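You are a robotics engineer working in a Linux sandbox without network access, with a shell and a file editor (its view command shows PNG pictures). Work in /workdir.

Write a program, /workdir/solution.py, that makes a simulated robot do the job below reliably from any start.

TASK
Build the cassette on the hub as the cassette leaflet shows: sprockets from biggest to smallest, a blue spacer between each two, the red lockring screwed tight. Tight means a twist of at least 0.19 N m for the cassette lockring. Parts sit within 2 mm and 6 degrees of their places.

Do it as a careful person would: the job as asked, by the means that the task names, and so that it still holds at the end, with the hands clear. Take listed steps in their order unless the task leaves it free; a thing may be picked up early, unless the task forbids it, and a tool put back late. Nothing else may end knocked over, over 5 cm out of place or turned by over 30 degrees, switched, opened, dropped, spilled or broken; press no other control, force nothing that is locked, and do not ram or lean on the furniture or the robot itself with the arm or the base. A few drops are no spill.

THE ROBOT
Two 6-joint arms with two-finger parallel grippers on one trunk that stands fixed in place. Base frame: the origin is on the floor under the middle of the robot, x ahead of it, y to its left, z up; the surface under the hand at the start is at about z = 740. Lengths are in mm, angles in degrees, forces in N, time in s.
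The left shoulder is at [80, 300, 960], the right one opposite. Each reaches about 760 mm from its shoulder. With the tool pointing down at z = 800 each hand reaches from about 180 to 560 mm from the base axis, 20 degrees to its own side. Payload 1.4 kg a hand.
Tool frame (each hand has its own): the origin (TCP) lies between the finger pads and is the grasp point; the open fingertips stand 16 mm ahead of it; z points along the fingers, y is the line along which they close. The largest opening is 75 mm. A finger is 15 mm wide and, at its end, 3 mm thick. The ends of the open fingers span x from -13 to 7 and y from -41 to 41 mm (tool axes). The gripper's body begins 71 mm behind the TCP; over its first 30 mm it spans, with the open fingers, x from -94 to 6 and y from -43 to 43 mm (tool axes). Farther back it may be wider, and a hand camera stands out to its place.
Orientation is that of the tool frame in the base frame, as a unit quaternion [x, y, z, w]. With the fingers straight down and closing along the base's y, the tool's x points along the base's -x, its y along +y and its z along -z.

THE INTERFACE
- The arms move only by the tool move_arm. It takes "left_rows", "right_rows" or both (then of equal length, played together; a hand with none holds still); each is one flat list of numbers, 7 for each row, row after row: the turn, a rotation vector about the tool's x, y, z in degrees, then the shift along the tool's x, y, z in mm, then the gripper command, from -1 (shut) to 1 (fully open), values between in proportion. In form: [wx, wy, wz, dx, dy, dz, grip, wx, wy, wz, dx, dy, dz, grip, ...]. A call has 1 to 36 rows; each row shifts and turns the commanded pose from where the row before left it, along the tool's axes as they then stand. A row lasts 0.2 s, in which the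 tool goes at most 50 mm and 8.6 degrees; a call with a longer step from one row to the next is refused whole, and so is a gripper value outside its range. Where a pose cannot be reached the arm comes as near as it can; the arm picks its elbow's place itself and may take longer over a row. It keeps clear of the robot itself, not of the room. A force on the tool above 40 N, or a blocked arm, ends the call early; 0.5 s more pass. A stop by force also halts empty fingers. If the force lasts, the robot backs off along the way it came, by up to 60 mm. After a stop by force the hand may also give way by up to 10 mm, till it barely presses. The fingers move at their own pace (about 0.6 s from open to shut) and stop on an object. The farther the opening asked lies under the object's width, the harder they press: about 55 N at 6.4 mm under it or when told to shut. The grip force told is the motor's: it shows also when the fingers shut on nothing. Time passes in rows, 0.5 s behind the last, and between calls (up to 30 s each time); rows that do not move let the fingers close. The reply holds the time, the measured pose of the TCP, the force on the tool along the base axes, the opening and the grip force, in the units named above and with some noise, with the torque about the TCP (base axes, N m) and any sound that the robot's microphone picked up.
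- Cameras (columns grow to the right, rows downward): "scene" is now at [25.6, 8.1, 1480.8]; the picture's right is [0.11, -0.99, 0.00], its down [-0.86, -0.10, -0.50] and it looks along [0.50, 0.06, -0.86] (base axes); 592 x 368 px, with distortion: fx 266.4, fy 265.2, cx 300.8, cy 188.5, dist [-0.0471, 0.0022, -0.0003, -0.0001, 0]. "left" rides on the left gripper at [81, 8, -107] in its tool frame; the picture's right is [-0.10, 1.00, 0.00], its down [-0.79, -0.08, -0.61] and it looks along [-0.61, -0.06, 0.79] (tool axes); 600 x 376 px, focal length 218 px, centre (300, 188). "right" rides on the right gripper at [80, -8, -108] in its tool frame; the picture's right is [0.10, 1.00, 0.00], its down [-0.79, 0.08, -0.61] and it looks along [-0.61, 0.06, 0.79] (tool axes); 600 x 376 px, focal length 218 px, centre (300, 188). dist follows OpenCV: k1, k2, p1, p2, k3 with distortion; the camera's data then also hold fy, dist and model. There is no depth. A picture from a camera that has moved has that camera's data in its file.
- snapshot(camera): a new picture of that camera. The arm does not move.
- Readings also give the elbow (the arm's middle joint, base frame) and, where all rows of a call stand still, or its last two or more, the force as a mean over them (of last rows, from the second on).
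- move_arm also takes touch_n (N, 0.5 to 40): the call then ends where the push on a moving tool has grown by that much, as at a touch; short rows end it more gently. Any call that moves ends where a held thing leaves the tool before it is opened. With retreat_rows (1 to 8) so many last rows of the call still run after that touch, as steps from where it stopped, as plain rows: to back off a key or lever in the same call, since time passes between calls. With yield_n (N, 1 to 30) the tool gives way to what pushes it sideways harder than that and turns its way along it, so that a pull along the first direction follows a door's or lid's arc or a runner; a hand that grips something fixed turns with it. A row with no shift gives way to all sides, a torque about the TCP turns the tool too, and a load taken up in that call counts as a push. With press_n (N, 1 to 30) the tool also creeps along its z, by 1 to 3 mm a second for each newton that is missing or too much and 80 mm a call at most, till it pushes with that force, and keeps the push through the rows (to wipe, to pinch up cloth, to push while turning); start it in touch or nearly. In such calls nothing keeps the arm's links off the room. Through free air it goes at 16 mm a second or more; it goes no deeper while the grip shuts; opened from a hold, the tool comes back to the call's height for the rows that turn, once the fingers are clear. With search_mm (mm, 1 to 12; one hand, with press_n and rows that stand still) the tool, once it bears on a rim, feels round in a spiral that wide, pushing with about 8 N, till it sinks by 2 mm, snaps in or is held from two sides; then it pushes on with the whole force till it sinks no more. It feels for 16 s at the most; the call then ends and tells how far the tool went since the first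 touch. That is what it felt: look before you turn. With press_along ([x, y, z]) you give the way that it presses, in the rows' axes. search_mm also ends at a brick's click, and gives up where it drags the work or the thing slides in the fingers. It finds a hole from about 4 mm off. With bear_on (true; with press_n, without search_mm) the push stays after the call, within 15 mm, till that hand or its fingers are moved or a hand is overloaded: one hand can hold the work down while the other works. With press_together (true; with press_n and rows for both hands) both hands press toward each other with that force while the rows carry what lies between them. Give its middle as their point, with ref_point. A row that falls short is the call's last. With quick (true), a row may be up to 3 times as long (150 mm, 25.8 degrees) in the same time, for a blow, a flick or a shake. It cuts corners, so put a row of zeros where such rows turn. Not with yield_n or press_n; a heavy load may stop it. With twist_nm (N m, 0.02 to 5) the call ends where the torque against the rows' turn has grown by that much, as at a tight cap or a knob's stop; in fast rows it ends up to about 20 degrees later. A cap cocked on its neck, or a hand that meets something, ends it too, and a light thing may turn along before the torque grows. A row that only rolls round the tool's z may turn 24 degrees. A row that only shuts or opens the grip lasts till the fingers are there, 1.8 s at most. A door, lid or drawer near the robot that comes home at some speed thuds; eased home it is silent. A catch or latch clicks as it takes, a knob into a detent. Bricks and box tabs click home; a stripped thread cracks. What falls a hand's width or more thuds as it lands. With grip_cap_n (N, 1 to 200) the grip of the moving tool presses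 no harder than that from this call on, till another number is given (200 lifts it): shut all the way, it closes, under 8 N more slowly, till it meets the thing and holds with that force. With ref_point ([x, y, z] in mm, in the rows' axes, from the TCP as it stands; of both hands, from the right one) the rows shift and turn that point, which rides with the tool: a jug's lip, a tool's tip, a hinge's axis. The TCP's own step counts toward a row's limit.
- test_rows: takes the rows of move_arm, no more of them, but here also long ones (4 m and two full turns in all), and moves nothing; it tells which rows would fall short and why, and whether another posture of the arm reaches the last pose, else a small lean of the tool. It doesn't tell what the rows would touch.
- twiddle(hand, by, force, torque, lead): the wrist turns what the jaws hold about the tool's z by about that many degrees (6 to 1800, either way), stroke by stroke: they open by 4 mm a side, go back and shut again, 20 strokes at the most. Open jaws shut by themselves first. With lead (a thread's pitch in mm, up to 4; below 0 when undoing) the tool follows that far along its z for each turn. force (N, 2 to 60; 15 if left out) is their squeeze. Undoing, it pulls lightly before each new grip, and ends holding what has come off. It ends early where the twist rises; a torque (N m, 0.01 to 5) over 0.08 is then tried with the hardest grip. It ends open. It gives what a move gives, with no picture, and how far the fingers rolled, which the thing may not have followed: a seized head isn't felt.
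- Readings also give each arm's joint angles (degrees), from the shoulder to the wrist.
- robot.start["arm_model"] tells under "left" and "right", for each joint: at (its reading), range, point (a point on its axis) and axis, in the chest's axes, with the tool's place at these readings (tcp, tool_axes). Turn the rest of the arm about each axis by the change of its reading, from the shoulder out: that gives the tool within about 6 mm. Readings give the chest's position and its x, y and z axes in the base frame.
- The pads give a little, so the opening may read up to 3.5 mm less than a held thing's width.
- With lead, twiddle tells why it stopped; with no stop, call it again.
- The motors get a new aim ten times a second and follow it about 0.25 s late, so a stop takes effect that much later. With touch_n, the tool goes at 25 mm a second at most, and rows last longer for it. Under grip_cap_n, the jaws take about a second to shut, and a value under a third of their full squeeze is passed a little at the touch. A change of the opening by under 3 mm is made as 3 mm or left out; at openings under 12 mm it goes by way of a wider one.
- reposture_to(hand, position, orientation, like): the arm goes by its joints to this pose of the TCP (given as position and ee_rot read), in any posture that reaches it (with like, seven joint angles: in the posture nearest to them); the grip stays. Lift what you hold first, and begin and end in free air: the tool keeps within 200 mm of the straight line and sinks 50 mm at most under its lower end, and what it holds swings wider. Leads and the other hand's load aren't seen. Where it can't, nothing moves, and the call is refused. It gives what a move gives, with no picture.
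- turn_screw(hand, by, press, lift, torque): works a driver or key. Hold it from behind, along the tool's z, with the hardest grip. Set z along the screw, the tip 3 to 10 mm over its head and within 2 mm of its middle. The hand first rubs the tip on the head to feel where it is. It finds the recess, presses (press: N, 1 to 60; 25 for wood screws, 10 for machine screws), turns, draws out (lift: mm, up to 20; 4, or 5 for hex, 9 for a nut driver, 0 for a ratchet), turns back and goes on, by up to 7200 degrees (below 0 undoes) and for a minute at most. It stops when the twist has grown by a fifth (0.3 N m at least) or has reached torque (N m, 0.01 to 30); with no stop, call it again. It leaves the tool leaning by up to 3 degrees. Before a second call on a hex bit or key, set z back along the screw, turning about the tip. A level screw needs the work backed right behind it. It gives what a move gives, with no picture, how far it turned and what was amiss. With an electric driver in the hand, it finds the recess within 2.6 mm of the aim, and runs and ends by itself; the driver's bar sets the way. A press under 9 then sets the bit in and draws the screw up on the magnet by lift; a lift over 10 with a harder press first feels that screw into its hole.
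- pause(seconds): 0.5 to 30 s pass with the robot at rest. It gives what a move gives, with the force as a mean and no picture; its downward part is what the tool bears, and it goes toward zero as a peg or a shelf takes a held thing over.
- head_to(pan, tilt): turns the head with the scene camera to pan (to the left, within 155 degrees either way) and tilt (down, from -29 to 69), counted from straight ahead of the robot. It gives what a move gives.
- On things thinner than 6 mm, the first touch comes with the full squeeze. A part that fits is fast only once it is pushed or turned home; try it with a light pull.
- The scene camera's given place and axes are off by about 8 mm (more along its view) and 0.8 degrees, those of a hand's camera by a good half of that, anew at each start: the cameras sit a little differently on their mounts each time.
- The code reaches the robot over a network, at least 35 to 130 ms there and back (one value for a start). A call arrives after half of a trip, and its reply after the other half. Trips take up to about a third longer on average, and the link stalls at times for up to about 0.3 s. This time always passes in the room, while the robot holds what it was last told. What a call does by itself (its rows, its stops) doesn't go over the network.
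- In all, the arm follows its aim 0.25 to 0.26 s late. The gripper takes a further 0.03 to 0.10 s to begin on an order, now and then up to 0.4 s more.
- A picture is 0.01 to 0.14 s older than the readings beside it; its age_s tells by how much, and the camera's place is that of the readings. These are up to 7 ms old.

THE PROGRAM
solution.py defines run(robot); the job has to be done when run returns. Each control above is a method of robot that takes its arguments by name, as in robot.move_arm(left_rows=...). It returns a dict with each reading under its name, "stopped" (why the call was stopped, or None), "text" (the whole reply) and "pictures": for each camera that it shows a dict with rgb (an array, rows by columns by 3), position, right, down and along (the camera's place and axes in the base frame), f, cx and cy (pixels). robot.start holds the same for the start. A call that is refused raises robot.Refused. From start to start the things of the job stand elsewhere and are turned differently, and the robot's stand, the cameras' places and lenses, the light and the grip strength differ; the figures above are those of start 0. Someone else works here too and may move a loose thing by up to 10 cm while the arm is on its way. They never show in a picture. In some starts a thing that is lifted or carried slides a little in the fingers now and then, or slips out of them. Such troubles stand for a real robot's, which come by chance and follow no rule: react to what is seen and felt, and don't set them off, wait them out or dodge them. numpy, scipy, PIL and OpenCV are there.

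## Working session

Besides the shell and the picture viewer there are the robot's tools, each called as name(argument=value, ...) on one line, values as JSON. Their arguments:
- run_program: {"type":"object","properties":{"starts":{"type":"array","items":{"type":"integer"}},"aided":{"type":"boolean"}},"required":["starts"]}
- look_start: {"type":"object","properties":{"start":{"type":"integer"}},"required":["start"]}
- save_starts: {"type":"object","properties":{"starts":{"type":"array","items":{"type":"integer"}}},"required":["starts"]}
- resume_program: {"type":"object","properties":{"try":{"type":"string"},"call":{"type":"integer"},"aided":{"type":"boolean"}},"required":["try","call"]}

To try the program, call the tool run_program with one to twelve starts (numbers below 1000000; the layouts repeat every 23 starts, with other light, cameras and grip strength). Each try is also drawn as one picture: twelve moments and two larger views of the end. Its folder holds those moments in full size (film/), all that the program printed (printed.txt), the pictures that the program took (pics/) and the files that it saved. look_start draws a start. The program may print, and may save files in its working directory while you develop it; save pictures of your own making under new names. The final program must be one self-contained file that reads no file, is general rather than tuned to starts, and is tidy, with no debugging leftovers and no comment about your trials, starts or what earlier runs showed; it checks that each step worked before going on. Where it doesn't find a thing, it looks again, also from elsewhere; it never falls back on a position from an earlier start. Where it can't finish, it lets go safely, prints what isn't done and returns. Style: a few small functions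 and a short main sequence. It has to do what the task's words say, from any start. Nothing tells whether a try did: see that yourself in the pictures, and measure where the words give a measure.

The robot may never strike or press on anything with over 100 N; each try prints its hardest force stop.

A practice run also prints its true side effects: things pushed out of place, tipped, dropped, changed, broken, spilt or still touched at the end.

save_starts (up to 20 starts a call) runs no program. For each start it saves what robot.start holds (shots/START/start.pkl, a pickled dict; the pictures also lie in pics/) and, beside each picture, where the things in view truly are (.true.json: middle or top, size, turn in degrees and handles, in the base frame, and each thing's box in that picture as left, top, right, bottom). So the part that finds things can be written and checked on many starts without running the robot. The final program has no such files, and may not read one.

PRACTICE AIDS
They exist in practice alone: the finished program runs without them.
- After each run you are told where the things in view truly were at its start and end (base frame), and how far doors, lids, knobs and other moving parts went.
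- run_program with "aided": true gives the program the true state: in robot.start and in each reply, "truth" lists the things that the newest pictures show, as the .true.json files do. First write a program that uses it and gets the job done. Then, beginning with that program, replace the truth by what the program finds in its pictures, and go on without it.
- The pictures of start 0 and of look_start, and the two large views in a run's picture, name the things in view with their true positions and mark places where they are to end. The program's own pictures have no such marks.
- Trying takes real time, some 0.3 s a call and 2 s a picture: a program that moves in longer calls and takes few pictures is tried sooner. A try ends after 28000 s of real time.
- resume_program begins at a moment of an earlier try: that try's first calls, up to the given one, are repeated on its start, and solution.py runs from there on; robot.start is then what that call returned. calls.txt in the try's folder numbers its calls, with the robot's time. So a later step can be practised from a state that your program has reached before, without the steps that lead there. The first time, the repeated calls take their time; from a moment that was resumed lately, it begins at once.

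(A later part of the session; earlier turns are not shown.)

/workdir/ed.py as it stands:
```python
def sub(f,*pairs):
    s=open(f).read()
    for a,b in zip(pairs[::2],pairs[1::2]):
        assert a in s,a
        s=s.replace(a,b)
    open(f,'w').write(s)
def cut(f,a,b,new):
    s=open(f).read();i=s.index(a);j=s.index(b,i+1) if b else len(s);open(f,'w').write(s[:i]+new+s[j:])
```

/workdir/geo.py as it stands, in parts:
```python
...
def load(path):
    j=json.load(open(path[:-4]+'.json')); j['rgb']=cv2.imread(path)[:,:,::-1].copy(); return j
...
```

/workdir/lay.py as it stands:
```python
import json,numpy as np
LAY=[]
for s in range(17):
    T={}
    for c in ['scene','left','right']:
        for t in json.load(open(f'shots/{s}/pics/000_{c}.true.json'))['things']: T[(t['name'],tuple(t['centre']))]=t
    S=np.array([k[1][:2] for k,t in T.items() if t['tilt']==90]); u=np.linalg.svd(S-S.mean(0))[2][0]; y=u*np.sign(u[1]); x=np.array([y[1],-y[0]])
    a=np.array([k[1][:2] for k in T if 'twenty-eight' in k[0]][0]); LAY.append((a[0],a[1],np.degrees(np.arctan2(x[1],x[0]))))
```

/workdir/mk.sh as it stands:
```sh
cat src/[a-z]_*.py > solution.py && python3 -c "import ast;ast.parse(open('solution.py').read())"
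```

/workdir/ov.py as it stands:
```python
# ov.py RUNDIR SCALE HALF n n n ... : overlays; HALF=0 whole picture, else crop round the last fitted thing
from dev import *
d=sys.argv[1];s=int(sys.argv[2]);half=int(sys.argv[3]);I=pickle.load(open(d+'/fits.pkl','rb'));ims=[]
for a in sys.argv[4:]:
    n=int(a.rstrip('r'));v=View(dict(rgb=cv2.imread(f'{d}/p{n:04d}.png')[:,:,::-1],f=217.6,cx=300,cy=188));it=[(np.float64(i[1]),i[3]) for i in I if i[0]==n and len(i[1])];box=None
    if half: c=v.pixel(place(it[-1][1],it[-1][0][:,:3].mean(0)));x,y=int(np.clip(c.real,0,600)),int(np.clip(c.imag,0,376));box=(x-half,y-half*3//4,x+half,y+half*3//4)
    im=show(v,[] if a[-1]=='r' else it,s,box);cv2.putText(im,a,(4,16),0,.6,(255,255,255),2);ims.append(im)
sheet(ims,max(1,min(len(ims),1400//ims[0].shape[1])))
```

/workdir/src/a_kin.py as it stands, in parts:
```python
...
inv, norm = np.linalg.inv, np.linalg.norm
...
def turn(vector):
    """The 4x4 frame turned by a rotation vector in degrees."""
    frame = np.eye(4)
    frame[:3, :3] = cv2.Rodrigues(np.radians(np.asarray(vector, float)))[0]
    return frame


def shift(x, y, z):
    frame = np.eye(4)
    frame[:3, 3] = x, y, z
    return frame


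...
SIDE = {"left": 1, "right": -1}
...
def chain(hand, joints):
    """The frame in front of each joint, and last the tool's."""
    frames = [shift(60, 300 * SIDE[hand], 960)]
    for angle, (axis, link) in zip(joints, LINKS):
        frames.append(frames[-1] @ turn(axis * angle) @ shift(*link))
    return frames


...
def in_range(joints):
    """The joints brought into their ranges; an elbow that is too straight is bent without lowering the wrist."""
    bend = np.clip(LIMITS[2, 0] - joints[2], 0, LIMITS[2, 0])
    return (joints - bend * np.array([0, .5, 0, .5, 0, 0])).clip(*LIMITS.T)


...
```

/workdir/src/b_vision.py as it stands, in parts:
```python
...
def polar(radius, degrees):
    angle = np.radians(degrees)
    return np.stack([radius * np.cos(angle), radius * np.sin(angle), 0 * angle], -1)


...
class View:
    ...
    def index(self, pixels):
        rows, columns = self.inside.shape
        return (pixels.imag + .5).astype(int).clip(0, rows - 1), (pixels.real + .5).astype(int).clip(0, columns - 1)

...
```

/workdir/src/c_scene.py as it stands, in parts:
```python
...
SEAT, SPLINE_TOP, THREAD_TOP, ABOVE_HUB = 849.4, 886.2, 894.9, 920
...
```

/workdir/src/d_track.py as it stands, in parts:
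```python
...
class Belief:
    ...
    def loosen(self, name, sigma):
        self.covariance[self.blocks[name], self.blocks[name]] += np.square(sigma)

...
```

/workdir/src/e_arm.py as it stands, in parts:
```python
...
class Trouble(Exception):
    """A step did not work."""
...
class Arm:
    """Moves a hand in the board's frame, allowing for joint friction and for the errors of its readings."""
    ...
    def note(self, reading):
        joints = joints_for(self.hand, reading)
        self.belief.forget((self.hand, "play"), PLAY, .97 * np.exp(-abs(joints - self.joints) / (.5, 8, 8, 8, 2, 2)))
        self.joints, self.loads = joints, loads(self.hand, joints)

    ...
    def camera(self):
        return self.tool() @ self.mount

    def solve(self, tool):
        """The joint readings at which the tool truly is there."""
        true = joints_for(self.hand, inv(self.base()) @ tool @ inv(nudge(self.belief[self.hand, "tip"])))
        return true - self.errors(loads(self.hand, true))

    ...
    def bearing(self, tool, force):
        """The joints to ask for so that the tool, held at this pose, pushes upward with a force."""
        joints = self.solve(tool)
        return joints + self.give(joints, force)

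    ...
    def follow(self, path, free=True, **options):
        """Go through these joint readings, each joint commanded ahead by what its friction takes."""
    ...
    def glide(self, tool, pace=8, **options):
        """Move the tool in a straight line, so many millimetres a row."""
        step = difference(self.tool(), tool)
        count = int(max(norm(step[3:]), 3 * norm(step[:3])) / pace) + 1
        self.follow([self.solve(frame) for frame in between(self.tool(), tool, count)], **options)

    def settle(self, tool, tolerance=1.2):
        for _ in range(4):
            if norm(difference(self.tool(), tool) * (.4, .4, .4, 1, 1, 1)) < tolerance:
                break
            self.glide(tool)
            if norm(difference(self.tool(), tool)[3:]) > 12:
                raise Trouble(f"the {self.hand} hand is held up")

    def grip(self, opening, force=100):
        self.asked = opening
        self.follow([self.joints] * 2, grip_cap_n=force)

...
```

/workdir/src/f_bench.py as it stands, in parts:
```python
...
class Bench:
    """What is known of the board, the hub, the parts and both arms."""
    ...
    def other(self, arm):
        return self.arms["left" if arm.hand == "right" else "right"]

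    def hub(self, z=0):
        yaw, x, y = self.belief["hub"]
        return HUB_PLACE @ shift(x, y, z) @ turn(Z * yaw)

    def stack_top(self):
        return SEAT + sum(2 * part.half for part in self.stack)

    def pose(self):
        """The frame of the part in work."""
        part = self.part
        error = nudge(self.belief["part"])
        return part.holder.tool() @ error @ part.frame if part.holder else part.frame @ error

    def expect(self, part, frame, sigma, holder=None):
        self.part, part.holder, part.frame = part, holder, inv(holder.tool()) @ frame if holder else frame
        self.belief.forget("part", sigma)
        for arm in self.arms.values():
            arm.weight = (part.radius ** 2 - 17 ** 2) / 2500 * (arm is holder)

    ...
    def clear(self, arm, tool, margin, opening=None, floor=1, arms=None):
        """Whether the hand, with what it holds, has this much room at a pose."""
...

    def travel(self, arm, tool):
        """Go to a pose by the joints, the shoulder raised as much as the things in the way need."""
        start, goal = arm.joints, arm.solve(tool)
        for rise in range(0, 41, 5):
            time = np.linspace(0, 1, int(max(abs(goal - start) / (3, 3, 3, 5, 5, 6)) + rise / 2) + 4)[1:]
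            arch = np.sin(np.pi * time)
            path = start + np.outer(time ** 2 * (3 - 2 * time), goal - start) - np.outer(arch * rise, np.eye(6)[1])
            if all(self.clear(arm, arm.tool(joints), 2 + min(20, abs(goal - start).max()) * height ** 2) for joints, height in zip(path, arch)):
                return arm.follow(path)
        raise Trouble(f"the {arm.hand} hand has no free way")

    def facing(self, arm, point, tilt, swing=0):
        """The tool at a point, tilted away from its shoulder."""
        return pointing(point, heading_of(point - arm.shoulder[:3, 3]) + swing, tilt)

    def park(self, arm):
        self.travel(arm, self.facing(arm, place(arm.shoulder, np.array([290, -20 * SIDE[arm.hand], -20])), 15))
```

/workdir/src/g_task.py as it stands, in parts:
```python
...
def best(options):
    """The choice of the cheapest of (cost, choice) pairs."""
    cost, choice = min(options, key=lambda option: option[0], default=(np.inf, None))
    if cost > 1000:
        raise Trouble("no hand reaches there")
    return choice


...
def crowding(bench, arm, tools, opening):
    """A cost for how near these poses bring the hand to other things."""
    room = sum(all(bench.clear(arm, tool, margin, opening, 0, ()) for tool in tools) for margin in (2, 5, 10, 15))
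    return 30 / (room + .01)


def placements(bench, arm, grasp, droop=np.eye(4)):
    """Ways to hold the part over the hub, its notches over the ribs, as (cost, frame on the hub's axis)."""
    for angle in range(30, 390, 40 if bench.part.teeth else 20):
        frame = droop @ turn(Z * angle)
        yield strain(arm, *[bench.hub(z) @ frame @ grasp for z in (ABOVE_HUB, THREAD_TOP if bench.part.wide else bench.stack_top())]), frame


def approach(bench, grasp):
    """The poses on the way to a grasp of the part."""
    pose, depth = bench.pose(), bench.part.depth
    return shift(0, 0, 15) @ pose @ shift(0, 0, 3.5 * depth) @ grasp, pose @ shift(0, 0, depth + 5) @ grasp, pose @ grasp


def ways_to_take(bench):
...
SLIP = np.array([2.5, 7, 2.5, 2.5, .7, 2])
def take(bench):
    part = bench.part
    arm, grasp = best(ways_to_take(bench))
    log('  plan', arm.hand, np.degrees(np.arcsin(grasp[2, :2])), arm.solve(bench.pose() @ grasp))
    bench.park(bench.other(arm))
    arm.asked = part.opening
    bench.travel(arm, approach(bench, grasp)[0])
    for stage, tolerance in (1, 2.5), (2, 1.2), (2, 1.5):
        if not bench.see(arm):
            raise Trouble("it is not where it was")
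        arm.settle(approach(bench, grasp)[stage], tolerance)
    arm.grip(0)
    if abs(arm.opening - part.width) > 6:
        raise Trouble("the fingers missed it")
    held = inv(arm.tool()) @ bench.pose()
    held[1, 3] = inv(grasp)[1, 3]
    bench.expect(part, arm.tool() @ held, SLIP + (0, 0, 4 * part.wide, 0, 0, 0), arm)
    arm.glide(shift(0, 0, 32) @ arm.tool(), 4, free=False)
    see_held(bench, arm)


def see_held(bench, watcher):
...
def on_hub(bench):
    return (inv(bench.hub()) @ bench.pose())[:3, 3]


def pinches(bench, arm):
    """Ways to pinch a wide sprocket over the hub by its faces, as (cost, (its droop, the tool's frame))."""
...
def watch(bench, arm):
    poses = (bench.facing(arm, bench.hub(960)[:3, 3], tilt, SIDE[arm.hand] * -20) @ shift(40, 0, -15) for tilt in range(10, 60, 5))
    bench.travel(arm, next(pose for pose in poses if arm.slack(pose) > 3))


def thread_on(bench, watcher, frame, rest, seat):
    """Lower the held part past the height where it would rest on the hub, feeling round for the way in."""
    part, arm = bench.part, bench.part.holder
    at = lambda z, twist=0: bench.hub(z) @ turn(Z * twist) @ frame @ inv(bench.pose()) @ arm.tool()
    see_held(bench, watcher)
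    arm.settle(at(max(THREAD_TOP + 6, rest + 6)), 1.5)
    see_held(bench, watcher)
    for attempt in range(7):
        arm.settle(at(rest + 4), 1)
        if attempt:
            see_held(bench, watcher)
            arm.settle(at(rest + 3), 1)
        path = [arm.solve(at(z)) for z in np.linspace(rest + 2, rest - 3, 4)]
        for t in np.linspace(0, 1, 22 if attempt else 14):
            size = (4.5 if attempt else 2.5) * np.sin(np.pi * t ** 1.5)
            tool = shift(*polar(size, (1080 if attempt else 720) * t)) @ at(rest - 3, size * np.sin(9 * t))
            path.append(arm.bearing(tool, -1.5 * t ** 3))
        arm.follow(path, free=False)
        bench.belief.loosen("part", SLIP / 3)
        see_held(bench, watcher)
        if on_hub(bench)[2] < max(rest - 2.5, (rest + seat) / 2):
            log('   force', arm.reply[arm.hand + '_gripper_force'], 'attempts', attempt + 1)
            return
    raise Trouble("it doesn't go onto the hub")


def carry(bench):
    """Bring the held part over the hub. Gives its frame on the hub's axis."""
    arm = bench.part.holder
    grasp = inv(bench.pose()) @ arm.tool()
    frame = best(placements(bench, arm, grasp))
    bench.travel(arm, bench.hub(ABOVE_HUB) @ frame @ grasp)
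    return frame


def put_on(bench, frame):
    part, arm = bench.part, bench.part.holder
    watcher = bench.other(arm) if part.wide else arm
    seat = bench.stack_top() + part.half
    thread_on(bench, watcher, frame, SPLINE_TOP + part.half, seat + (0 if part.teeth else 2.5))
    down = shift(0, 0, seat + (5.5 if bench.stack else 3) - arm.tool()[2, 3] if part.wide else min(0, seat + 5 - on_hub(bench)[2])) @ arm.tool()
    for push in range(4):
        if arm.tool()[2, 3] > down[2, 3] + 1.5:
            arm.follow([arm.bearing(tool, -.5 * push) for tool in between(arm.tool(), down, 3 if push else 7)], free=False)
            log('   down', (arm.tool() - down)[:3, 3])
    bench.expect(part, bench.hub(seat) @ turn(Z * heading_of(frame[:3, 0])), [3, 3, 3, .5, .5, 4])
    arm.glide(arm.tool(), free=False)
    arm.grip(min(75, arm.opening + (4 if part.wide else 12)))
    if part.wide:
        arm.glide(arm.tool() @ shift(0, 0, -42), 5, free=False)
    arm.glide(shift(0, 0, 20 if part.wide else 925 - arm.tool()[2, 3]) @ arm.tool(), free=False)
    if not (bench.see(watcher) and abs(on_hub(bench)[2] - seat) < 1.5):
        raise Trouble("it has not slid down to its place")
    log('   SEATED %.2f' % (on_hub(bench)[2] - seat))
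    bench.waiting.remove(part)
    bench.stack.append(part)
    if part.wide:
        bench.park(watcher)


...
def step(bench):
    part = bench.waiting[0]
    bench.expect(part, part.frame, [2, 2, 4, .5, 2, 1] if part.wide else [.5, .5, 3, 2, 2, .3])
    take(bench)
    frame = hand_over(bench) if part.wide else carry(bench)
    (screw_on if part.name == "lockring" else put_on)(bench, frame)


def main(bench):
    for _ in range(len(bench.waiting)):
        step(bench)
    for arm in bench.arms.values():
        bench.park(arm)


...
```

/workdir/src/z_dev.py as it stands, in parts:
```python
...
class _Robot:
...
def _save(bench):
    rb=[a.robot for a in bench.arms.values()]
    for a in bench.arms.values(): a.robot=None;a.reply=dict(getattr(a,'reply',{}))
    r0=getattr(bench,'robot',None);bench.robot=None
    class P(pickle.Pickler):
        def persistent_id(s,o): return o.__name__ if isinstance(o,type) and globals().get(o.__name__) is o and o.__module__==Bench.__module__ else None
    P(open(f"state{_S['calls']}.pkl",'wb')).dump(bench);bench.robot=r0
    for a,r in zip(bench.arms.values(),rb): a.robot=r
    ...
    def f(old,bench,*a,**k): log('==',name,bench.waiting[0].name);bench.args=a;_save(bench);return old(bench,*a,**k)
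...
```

```bash
cd /workdir && sed -n '/put_on 25/,/== step/p' runs/020_start7/log.txt | sed 's/nudge \[[^]]*\] //' | cut -c1-150; cat dev.py
```

```text
[106|181] == put_on 25-tooth sprocket
[107|181] pic107 l board 0.67 [-4.3 -1.9 -0.7] hub 0.36 [-0.4 -0. -0.5]
[107|181] part 0.61 ONHUB [ 7.1 4.5 927.4] tilt [1. 3.2] phase 0.2 inhand [-0.6 0. 57.8] [-0.7 -0.2 0.1]
[108|183] settle r 1 [-0.5 -0.1 0.4]
[109|183] pic109 l board 0.48 [-0.2 -0. 0.2] hub 0.43 [-0. 0.6 -0.4]
[109|183] part 0.61 ONHUB [ -1.7 -0.7 902. ] tilt [0.5 1.9] phase -0.3 inhand [-0.4 0.1 57.2] [-0.8 -0.2 -0. ]
[111|185] settle r 2 [ 0.3 -0.2 -0.3]
[113|189] pic113 l board 0.53 [-0.1 0. -0. ] hub 0.33 [ 0. 0.7 -0.5]
[113|189] part 0.62 ONHUB [ -0.5 0.8 889.6] tilt [-0.2 1.3] phase 0.8 inhand [ 0.4 0.8 56.8] [-1.3 0.2 0.1]
[116|192] settle r 3 [0.6 0.1 0.1]
[117|192] pic117 l board 0.53 [-0. -0. -0.] hub 0.41 [ 0.3 0.7 -0.5]
[117|192] part 0.58 ONHUB [ 0.3 0.5 890.8] tilt [1. 1.9] phase -0.2 inhand [ 0.4 0.6 56.8] [-1.2 0.2 0.1]
[120|195] settle r 3 [0.1 0.1 0. ]
[122|201] pic122 l board 0.52 [-0. 0. -0.1] hub 0.44 [ 0.4 0.8 -0.6]
[122|201] part 0.62 ONHUB [ -0.7 1.9 885.7] tilt [0.7 1.9] phase 0.0 inhand [ 0.3 0.7 56.8] [-1.2 0.1 -0.2]
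[126|205] settle r 4 [-0.7 1.3 -1.6]
[127|205] pic127 l board 0.52 [-0. 0. -0.1] hub 0.39 [ 0.5 0.8 -0.7]
[127|205] part 0.61 ONHUB [ -0.8 2.1 888.9] tilt [1.5 2. ] phase 0.2 inhand [ 0.3 0.6 57. ] [-1.1 0.1 -0.1]
[129|207] settle r 2 [-0. -0.7 0.2]
[131|213] pic131 l board 0.54 [-0. 0. -0.1] hub 0.35 [ 0.5 0.8 -0.7]
[131|213] part 0.62 ONHUB [ -1.7 1.3 889.7] tilt [-0.3 1.3] phase 0.8 inhand [ 1. 1.1 56.4] [-1.5 0.4 -0.2]
[135|217] settle r 4 [-0.4 -1.1 1.1]
[136|217] pic136 l board 0.52 [-0.1 -0. -0. ] hub 0.46 [ 0.5 0.7 -0.7]
[136|217] part 0.57 ONHUB [ -0.3 -0.3 891.9] tilt [0.8 1.8] phase 0.0 inhand [ 0.9 0.9 56.6] [-1.3 0.4 -0.2]
[138|219] settle r 2 [-0.4 -0.5 0.2]
[140|225] pic140 l board 0.54 [-0. -0. -0.1] hub 0.39 [ 0.6 0.9 -0.8]
[140|225] part 0.61 ONHUB [ -1.6 1.4 889.5] tilt [-0.1 1.5] phase 0.5 inhand [ 1. 1.2 56.4] [-1.5 0.5 -0.1]
[144|228] settle r 4 [-1.4 1.3 -0.2]
[145|228] pic145 l board 0.53 [-0. -0. -0.1] hub 0.45 [ 0.7 0.8 -0.8]
[145|228] part 0.54 ONHUB [ -0.3 -0.3 891. ] tilt [1.1 2. ] phase -0.2 inhand [ 0.5 1. 56.2] [-1.3 0.4 -0.1]
[146|230] settle r 1 [ 0. -0.7 0.5]
[148|236] pic148 l board 0.51 [-0. -0. -0.1] hub 0.45 [ 0.8 0.8 -0.9]
[148|236] part 0.63 ONHUB [ -0.8 2.1 883.8] tilt [1. 2.] phase 0.0 inhand [ 0.6 0.9 56.5] [-1.2 0.3 0.1]
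[148|236] force 53.0 attempts 5
[149|238] down [-0.3 -0. 0.1]
[151|240] grip (5.3,) -> 4.9 0.2 q [ 0. 56. 102. -60. 72. 86.]
[154|244] pic154 l board 0.50 [ 0. 0.1 -0. ] hub 0.60 [ 0.9 0.9 -0.7]
[154|244] part 0.55 ONHUB [ -0.6 1.1 854.6] tilt [-0. 0.8] phase -0.2
[154|244] SEATED -0.10
[155|250] == step spacer 2
import glob,pickle,time,sys
exec(''.join(open(f).read() for f in sorted(glob.glob('src/[a-y]_*.py'))))
np.set_printoptions(precision=2,suppress=True,linewidth=200)
exec(open('lay.py').read())
def show(v,items,s=2,box=None,gamma=.7):
    im=cv2.resize((255*(v.rgb[:,:,::-1].clip(0,255)/255.)**gamma).astype(np.uint8),None,fx=s,fy=s,interpolation=cv2.INTER_CUBIC)
    for k,(m,f) in enumerate(items):
        u,n,_,t=v.project(m,f)
        if len(u)==0: continue
        o,g=v.nearest_edges(u,n,t,1.5);w=g/(1+(o/.6)**2)**2
        for u,w in zip((u+.5+.5j)*s-.5-.5j,w): cv2.circle(im,(int(round(u.real*8)),int(round(u.imag*8))),8,[(0,255,255),(255,255,0),(0,255,0)][k%3] if w>.4 else (0,0,255),-1,cv2.LINE_AA,3)
    if box is not None: im=np.pad(im,((400*s,)*2,(400*s,)*2,(0,0)))[(box[1]+400)*s:(box[3]+400)*s,(box[0]+400)*s:(box[2]+400)*s]
    return im[::-1,::-1].copy()
def sheet(ims,cols,name='v/a.png'):
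    ims=list(ims)+[0*ims[0]]*(-len(ims)%cols);cv2.imwrite(name,np.vstack([np.hstack(ims[i:i+cols]) for i in range(0,len(ims),cols)]))
```

```bash
cd /workdir && for r in runs/020_start* runs/014_start*; do echo $r; grep -B1 -E 'attempts|SEATED' $r/log.txt | grep -v '^--' | sed 's/nudge \[[^]]*\] //; s/inhand.*//; s/\[[0-9]*|[0-9]*\] //g; s/force [0-9.]* //' | paste -sd' ' | sed 's/SEATED [-0-9.]*/&\n/g' | sed 's/part //g; s/ONHUB //g' | cut -c1-170; done 2>&1 | head -40
```

```text
runs/020_start0
0.70 [ -0.3 0.4 878.6] tilt [1.6 2. ] phase 0.2  attempts 1 0.71 [ -0.4 0.3 850.5] tilt [-0.1 0.3] phase -0.2 SEATED 0.21
 0.45 [ 0. 0.5 881. ] tilt [-0.1 -0.3] phase 0.1  attempts 1
runs/020_start13
0.68 [ -0.6 0.9 881.5] tilt [0.7 3.1] phase -0.3  attempts 1 0.69 [ -0.7 0.5 850.7] tilt [0. 0.3] phase -0.5 SEATED 0.40
 0.47 [ 0. 0.2 882.9] tilt [-0.2 0.3] phase 19.8  attempts 1 0.61 [ -0.3 0.2 851.5] tilt [-0.4 1.3] phase 19.8 SEATED -1.02

runs/020_start2
0.66 [ -0.6 0.6 880. ] tilt [1.3 2.2] phase -0.2  attempts 1 0.62 [ -0.4 0.4 850.1] tilt [-0.2 0.4] phase -0.7 SEATED -0.21
 0.43 [ 0.5 0.8 878.4] tilt [-0. -0.3] phase 0.6  attempts 1 0.49 [ 0.4 0.6 851.4] tilt [-1.3 0.6] phase 0.0 SEATED -1.04
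 0.60 [ -0.4 0.5 879.4] tilt [1. 2.6] phase -0.7  attempts 2 0.54 [ -0.2 0.2 854.3] tilt [-0.2 0.5] phase -0.5 SEATED -0.35
 0.43 [ 0.5 0.8 882. ] tilt [-0.1 -0.6] phase -0.0  attempts 1 0.48 [ 0.1 0.2 855.7] tilt [-1.1 1.3] phase 0.1 SEATED -1.14
 0.61 [ -0.6 -0.9 881. ] tilt [ 1.1 -1.1] phase 0.2  attempts 1 0.52 [ -0.4 -0.2 859.4] tilt [-0.2 -0.6] phase 0.5 SEATED 0.44
 0.42 [ 0.6 1. 878.9] tilt [ 0.1 -0.3] phase 0.4  attempts 1 0.45 [ 0.1 0.7 861.4] tilt [-5.2 4.8] phase -0.0 SEATED 0.20
 0.56 [ -0.8 -1. 879.2] tilt [ 1.3 -1.3] phase 1.0  attempts 1 0.44 [ -0.7 -0.2 864. ] tilt [ 0.4 -1. ] phase 0.5 SEATED 0.66
 0.45 [ 0.2 0.4 880.8] tilt [0.6 0. ] phase -19.7  attempts 1 0.50 [ 0.1 0.5 865. ] tilt [-0.6 0.6] phase -20.0 SEATED -0.53

runs/020_start7
0.68 [ -0.5 1.6 879.1] tilt [1.7 1.7] phase -0.1  attempts 1 0.65 [ -0.4 1. 850.1] tilt [-0.1 0.2] phase -0.3 SEATED -0.25
 0.46 [ 0.2 0.5 880.5] tilt [-0.3 -0.2] phase 0.4  attempts 1 0.53 [ -0.2 0.1 851.1] tilt [0.8 1.4] phase -0.0 SEATED -1.41
 0.63 [ -0.8 2.1 883.8] tilt [1. 2.] phase 0.0  attempts 5 0.55 [ -0.6 1.1 854.6] tilt [-0. 0.8] phase -0.2 SEATED -0.10
 0.50 [ 0.1 0.3 881.1] tilt [-0.5 0.2] phase -0.2  attempts 1 0.52 [ 0.1 0.2 855.4] tilt [-0.1 1.5] phase -0.0 SEATED -1.46

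runs/014_start0
0.66 [ 0.4 0.2 880.5] tilt [-0. -2.2] phase 0.3  attempts 1 0.51 [ -1.4 -0.6 879.6] tilt [0.8 0.3] phase 10.7  attempts 1 0.62 [ 0. -0. 877.1] tilt [ 0.5 -2.4] phase 0.3 
runs/014_start13
0.67 [ 0.1 0.2 875.9] tilt [ 1.8 -4.6] phase 0.5  attempts 1 0.50 [ -0.3 0.3 877.4] tilt [0.6 0.4] phase 10.2  attempts 1 0.59 [ -0.1 -0.4 876.9] tilt [ 1.4 -4.5] phase 0
runs/014_start2

runs/014_start4
0.49 [ -0.7 0.7 895.8] tilt [-0.5 -0.1] phase 0.2  attempts 1
runs/014_start6
0.34 [ 0. -0.6 879.8] tilt [0.8 2.3] phase -19.8  attempts 1 0.46 [ -1.8 1.1 878.7] tilt [-1.5 0.2] phase 0.2  attempts 1 0.41 [ 0.5 1.3 879.5] tilt [-0.4 0.6] phase -19.
runs/014_start7
0.69 [ -0.3 -0.4 875.6] tilt [ 1.2 -0.7] phase 0.5  attempts 1 0.60 [ -0.3 -0.1 870.5] tilt [ 2.6 -3.6] phase 0.5  attempts 1
```

```bash
cd /workdir && python3 ov.py runs/020_start7 4 85 113 113r 122 122r
```

```text
(no output)
```

View /workdir/v/a.png

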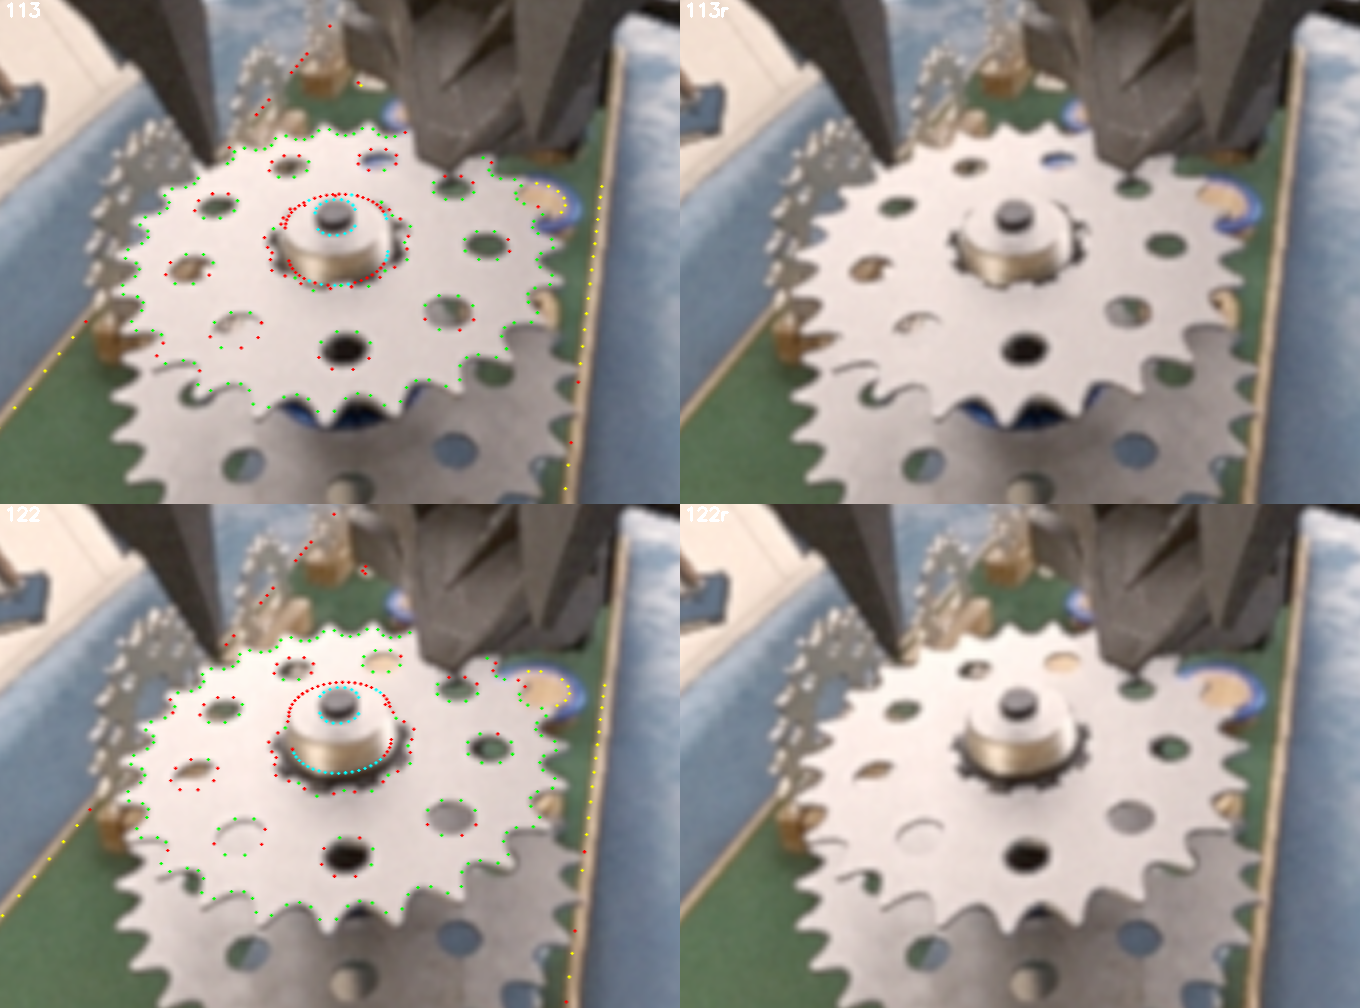

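```bash
cd /workdir && cat > x.py <<'E'
from ed import *
cut('src/g_task.py','def thread_on','def carry','''def thread_on(bench, watcher, frame, rest, seat):
    """Lower the held part past the height where it would rest on the hub, feeling round for the way in.

    A resting part that seems too high is in truth farther along the line of sight."""
    arm, sight = bench.part.holder, (watcher.camera() - bench.hub(rest))[:3, 3]
    high = float(bench.part.wide)
    at = lambda z, twist=0: shift(*sight * high / sight[2]) @ bench.hub(z) @ turn(Z * twist) @ frame @ inv(bench.pose()) @ arm.tool()
    see_held(bench, watcher)
    arm.settle(at(max(THREAD_TOP, rest) + 6), 1.5)
    see_held(bench, watcher)
    for attempt in range(7):
        arm.settle(at(rest + 4), 1)
        if attempt:
            see_held(bench, watcher)
            arm.settle(at(rest + 3), 1)
        path = [arm.solve(at(z)) for z in np.linspace(rest + 2, rest - 3, 4)]
        for t in np.linspace(0, 1, 22 if attempt > 1 else 14):
            size = (4.5 if attempt > 1 else 2.5) * np.sin(np.pi * t ** 1.5)
            tool = shift(*polar(size, (1080 if attempt > 1 else 720) * t)) @ at(rest - 3, size * np.sin(9 * t))
            path.append(arm.bearing(tool, -1.5 * t ** 3))
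        arm.follow(path + [arm.bearing(tool, -2.2)], free=False)
        bench.belief.loosen("part", SLIP / 3)
        see_held(bench, watcher)
        if on_hub(bench)[2] - high < max(rest - 3, (rest + seat) / 2):
            log('   force', arm.reply[arm.hand + '_gripper_force'], 'attempts', attempt + 1)
            return
        high = np.clip(on_hub(bench)[2] - rest, -1, 3) * (rest - seat > 5)
    raise Trouble("it doesn't go onto the hub")


''')
sub('src/g_task.py','abs(on_hub(bench)[2] - seat) < 1.5','on_hub(bench)[2] < seat + 1.5',
'''        arm.settle(approach(bench, grasp)[stage], tolerance)
''','''        arm.settle(approach(bench, grasp)[stage], tolerance)
        bench.belief.loosen("part", [.7, .7, .7, .5, .5, .5])
''')
cut('src/f_bench.py','    def travel','    def facing','''    def travel(self, arm, tool):
        """Go to a pose in an arch that is as low as the things in the way allow."""
        start, goal, ends = arm.joints, arm.solve(tool), np.array([arm.tool()[:3, 3], tool[:3, 3]])
        for rise in range(0, 201, 20):
            path = []
            for time in np.linspace(0, 1, int(max(abs(goal - start) / (3, 3, 3, 5, 5, 6)) + rise / 12) + 4)[1:]:
                share, arch = time ** 2 * (3 - 2 * time), np.sin(np.pi * time)
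                frame = arm.tool(start + share * (goal - start))
                frame[:3, 3] = (1 - share, share) @ ends + Z * rise * arch
                path.append(in_range(arm.solve(frame)))
                if not self.clear(arm, arm.tool(path[-1]), 2 + min(20, abs(goal - start).max()) * arch ** 2):
                    break
            else:
                log('  travel', arm.hand[0], 'rise', rise, len(path))
                return arm.follow(path)
        raise Trouble(f"the {arm.hand} hand has no free way")

''')
sub('src/z_dev.py','''    main(b)
def run''','''    _skipping(b)
def _skipping(b):
    bad=0
    while b.waiting and bad<5:
        try:
            p=b.waiting[0];step(b)
            if p.name=='lockring': log('DONE');break
        except Trouble as e:
            bad+=1;log('TROUBLE',p.name,[(f.name,f.lineno) for f in traceback.extract_tb(e.__traceback__) if f.name not in('<lambda>','f','_se','_st','_gr')][1:],repr(e));_save(b)
            b.expect(p,shift(0,0,0),np.ones(6));b.waiting.remove(p)
            for a in b.arms.values():
                a.grip(min(75,a.opening+16));a.glide(a.tool()@shift(0,0,-35),free=False);a.glide(shift(0,0,40)@a.tool(),free=False);b.park(a)
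    for a in b.arms.values(): b.park(a)
def run''')
E
python3 x.py; cat > plan.py <<'E'
from dev import *
log=lambda *a:None
def fake(s):
    r=type('R',(),{})();r.start=pickle.load(open(f'shots/{s}/start.pkl','rb'));x,y,a=LAY[s]
    b=Bench(r,shift(x,y,0)@turn(Z*a))
    for arm in b.arms.values(): arm.note(chain(arm.hand,[SIDE[arm.hand]*20,0,90,70,0,0])[-1])
    return b
if __name__=='__main__':
  out=[]
  def fo(self,path,**k):
      d=abs(np.diff([self.joints,*path],axis=0)).max();self.note(chain(self.hand,path[-1])[-1]);self.opening=self.asked
      if d>12: out.append('JUMP%d'%d)
  Arm.follow=fo
  log=lambda *a:out.append(f'{a[1]}{a[3]}')
  for s in map(int,sys.argv[1:]):
    b=fake(s);t=time.time();out=[]
    while b.waiting:
        p=b.waiting[0];b.expect(p,p.frame,np.ones(6));out.append('| '+(str(p.teeth) if p.teeth else 's'))
        try:
            arm,g=best(ways_to_take(b));b.park(b.other(arm));out.pop();arm.asked=p.opening;b.travel(arm,approach(b,g)[0]);arm.asked=p.width;fo(arm,[arm.solve(b.pose()@g)])
            if out[-1][0]=='J':out.pop()
            if p.wide: out.append('J5=%d'%arm.joints[4])
            b.expect(p,b.pose(),SLIP,arm);arm.glide(shift(0,0,32)@arm.tool())
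            if p.wide:
                tk=b.other(arm);d,pi=best(pinches(b,tk));f=best(placements(b,arm,g,d));b.travel(arm,b.hub(920)@f@g);tk.asked=24;b.travel(tk,b.hub(920)@pi@shift(0,0,-45));tk.glide(b.hub(920)@pi)
                b.expect(p,b.pose(),SLIP,tk);arm.glide(shift(0,0,30)@arm.tool());watch(b,arm);tk.glide(b.hub(b.stack_top()+26)@pi@shift(0,0,-42))
            else: carry(b)
            b.expect(p,b.hub(b.stack_top()+1),SLIP)
            if p.wide: b.park(arm)
        except Trouble as e: out.append(f'!!{e}')
        b.stack.append(b.waiting.pop(0))
    print(s,' '.join(out),round(time.time()-t))
E
python3 plan.py 0 2 7 13
```

```text
Traceback (most recent call last):
  File "/workdir/plan.py", line 20, in <module>
    arm,g=best(ways_to_take(b));b.park(b.other(arm));out.pop();arm.asked=p.opening;b.travel(arm,approach(b,g)[0]);arm.asked=p.width;fo(arm,[arm.solve(b.pose()@g)])
                                ~~~~~~^^^^^^^^^^^^^^
  File "<string>", line 674, in park
  File "<string>", line 665, in travel
NameError: name 'log' is not defined
```

```bash
cd /workdir && sed -i 's/^log=lambda \*a:None/import dev;dev.log=lambda *a:None/; s/^  log=lambda/  dev.log=lambda/' plan.py && (python3 plan.py 0 2 4 & python3 plan.py 7 13 6; wait)
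```

```text
7 | 28 l0 J5=-2 l80 r0 l0 l0 | s r0 r60 | 25 l0 J5=-21 l20 r0 l0 l0 | s r0 r40 | 23 r0 J5=-8 r20 l0 r20 r0 | s r0 r20 | 21 r60 J5=34 r80 l0 r0 r0 | s r0 r20 | 19 l0 J5=-14 l40 r0 l0 l0 | s r20 r60 | 17 r20 J5=36 r40 l0 r0 r0 | s r0 r40 | 15 l0 l20 | s r0 r20 | 14 l0 l0 | s r0 r20 | 13 l0 l40 | s l80 l80 46
13 | 28 l0 J5=3 l100 r0 l0 l0 | s l100 l60 | 25 l0 J5=8 l20 r0 l0 l0 | s r0 r40 | 23 r0 J5=-26 r0 l0 r0 r0 | s r0 r20 | 21 r40 J5=14 r80 l0 r0 r0 | s r0 r0 | 19 l0 J5=-35 l40 r0 l0 l0 | s r0 r60 | 17 r20 J5=11 r40 l0 r0 r0 | s r0 r40 | 15 l0 l40 | s r0 r20 | 14 l0 l20 | s r0 r0 | 13 l0 l40 | s l80 l80 45
6 | 28 l0 J5=-1 l80 r0 l0 l0 | s r0 r60 | 25 l0 J5=18 l20 r0 l0 l0 | s r0 r40 | 23 r0 J5=41 r20 l0 r0 r0 | s r0 r20 | 21 l80 J5=32 !!the left hand has no free way | s r0 r20 | 19 l0 J5=42 l40 r0 l0 l0 | s r0 r60 | 17 r20 J5=25 r40 l0 r0 r0 | s r0 r40 | 15 l0 l20 | s r0 r20 | 14 l0 l20 | s r0 r20 | 13 l0 l40 | s l80 l80 45
0 | 28 l0 J5=5 l80 r0 l0 l0 | s r0 r60 | 25 l0 J5=-56 l20 r0 l0 l0 | s r0 r40 | 23 r0 J5=-21 r0 l0 r0 r0 | s r0 r20 | 21 r40 J5=19 r80 l0 r0 r0 | s r0 r20 | 19 l0 J5=42 l20 r0 l20 l0 | s r0 r60 | 17 r20 J5=16 r40 l0 r0 r0 | s r0 r40 | 15 l0 l20 | s r0 r20 | 14 l0 l20 | s r0 r0 | 13 l0 l40 | s l80 l80 46
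2 | 28 l0 J5=-2 l80 r0 l0 l0 | s r0 r60 | 25 l0 J5=22 l0 r0 l0 l0 | s r0 r40 | 23 r0 J5=43 r20 l0 r0 r0 | s r0 r20 | 21 r40 J5=20 r80 l0 r0 r0 | s r0 r20 | 19 l0 J5=-18 l40 r0 l0 l0 | s r0 r60 | 17 r20 J5=16 r40 l0 r0 r0 | s r0 r40 | 15 l0 l40 | s r0 r20 | 14 l0 l0 | s r0 r20 | 13 l0 l40 | s l80 l80 46
4 | 28 l0 J5=0 l100 r0 l0 l0 | s r0 r60 | 25 l0 J5=17 l20 r0 l0 l0 | s r0 r40 | 23 r0 J5=-33 r0 l0 r0 r0 | s r0 r20 | 21 r40 J5=17 r80 l0 r0 r0 | s r0 r20 | 19 l0 J5=-31 l40 r0 l0 l0 | s r0 r60 | 17 r20 J5=12 r40 l0 r0 r0 | s r0 r40 | 15 l0 l40 | s r0 r20 | 14 l0 l20 | s r0 r20 | 13 l0 l40 | s l80 l80 45
```

```bash
cd /workdir && cat > x.py <<'E'
from ed import *
sub('src/f_bench.py','for rise in range(0, 201, 20):','for room, rise in product((20, 8, 0), range(0, 201, 20)):','2 + min(20, abs(goal','2 + min(room, abs(goal')
E
python3 x.py; cat > t.py <<'E'
from plan import *
print(LAY)
for s in (6,1,5,9):
  b=fake(s)
  for k in range(11):
    p=b.waiting[0];b.expect(p,p.frame,np.ones(6))
    if p.teeth in(21,28):
        o=sorted(ways_to_take(b),key=lambda o:o[0])
        for h in SIDE:
            for c,(a,g) in [x for x in o if x[1][0].hand==h][:1]: print(s,p.teeth,h,'%.1f'%c,np.degrees(np.arcsin(g[2,:2])),a.solve(b.pose()@g).round(),'crowd %.0f'%crowding(b,a,approach(b,g),p.opening))
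    b.stack.append(b.waiting.pop(0))
E
python3 t.py; python3 plan.py 6
```

```text
[(np.float64(548.0), np.float64(152.0), np.float64(4.955661361509973)), (np.float64(559.0), np.float64(131.0), np.float64(2.5480117861621956)), (np.float64(588.0), np.float64(33.0), np.float64(-6.916270323237635)), (np.float64(593.0), np.float64(160.0), np.float64(-3.143249417538651)), (np.float64(558.0), np.float64(98.0), np.float64(-1.9649780783212325)), (np.float64(585.0), np.float64(125.0), np.float64(-3.6390317370872634)), (np.float64(554.0), np.float64(53.0), np.float64(-6.391362471447112)), (np.float64(603.0), np.float64(51.0), np.float64(5.345843413862291)), (np.float64(551.0), np.float64(152.0), np.float64(5.117622292220965)), (np.float64(585.0), np.float64(165.0), np.float64(3.2336427841249047)), (np.float64(565.0), np.float64(98.0), np.float64(-1.5623323117975176)), (np.float64(592.0), np.float64(181.0), np.float64(0.38698391382986286)), (np.float64(584.0), np.float64(121.0), np.float64(-1.6847546150837973)), (np.float64(522.0), np.float64(201.0), np.float64(6.828569836651575)), (np.float64(570.0), np.float64(111.0), np.float64(-4.781832210324253)), (np.float64(571.0), np.float64(168.0), np.float64(3.583395499040952)), (np.float64(579.0), np.float64(206.0), np.float64(2.353612768593486))]
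6 28 left -9.7 [-27.88  -5.  ] [-32.  51. 110. -61.  -1. 100.] crowd 7
6 28 right 2.7 [-27.54  10.  ] [  49.   59.   73.  -13.  -34. -103.] crowd 7
6 21 left 19.4 [-26.97 -15.  ] [-57.  72.  46.   8.  33. 105.] crowd 15
6 21 right 27.6 [-33.53  20.  ] [ 15.  45. 126. -66.  17. -79.] crowd 10
1 28 left -6.4 [-27.54 -10.  ] [-25.  46. 116. -56.   1.  97.] crowd 7
1 28 right -3.4 [-20.   0.] [ 54.  81.  49. -48. -72.  77.] crowd 7
1 21 left 18.4 [-26.97 -15.  ] [-50.  68.  54.   4.  35. 104.] crowd 15
1 21 right 11.8 [-34.59  15.  ] [ 21.  52. 110. -62.  19. -82.] crowd 10
5 28 left -9.9 [-27.88  -5.  ] [-21.  51. 110. -61.  -9. 101.] crowd 7
5 28 right 3.5 [-27.54  10.  ] [  51.   74.   41.    4.  -33. -104.] crowd 7
5 21 left 21.0 [-28.   0.] [-52.  84.  50. -50.  76. -81.] crowd 30
5 21 right 10.9 [-34.59  15.  ] [ 23.  53. 110. -63.  11. -80.] crowd 10
9 28 left -7.5 [-27.88  -5.  ] [-18.  51. 113. -63.  -5. 100.] crowd 7
9 28 right 7.7 [-35.84   5.  ] [  49.   71.   51.  -12.  -14. -105.] crowd 15
9 21 left 18.9 [-26.97 -15.  ] [-46.  67.  57.   1.  32. 106.] crowd 15
9 21 right 4.3 [-35.37  10.  ] [ 24.  59.  99. -62.  16. -83.] crowd 10
6 | 28 l0 J5=-1 l80 r0 l0 l0 | s r0 r60 | 25 l0 J5=18 l20 r0 l0 l0 | s r0 r40 | 23 r0 J5=41 r20 l0 r0 r0 | s r0 r20 | 21 l80 J5=32 l60 r0 l0 l0 | s r0 r20 | 19 l0 J5=42 l40 r0 l0 l0 | s r0 r60 | 17 r20 J5=25 r40 l0 r0 r0 | s r0 r40 | 15 l0 l20 | s r0 r20 | 14 l0 l20 | s r0 r20 | 13 l0 l40 | s l80 l80 46
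```

```bash
cd /workdir && sh mk.sh && cat > sm.py <<'E'
# sm.py RUN : one line per start
import sys,glob,re
for d in sorted(glob.glob(f'runs/{sys.argv[1]}_start*'),key=lambda d:int(d.split('start')[1])):
    o=[];tr=[]
    for l in open(d+'/log.txt'):
        c=l[1:l.index('|')]
        if '== step' in l: n=l.split('step ')[1].strip();o.append(n[:2] if 'tooth' in n else n[0]+n[-1])
        elif 'attempts' in l and l.split()[-1]!='1': o[-1]+='x'+l.split()[-1]
        elif 'TROUBLE' in l or 'EXC' in l: o+=o==[] and [''] or [];o[-1]+='!';tr.append('    '+re.sub(r"[(),']|Trouble|-tooth sprocket|TROUBLE ",'',l.strip())[:190])
        elif 'FOUND' in l: tr.append('    '+l.strip()[:150])
        elif 'DONE' in l: o.append('DONE')
        elif 'END' in l: o.append(l.strip())
    print(d.split('start')[1]+':',' '.join(o));[print(t) for t in tr]
E
```

```text
(no output)
```

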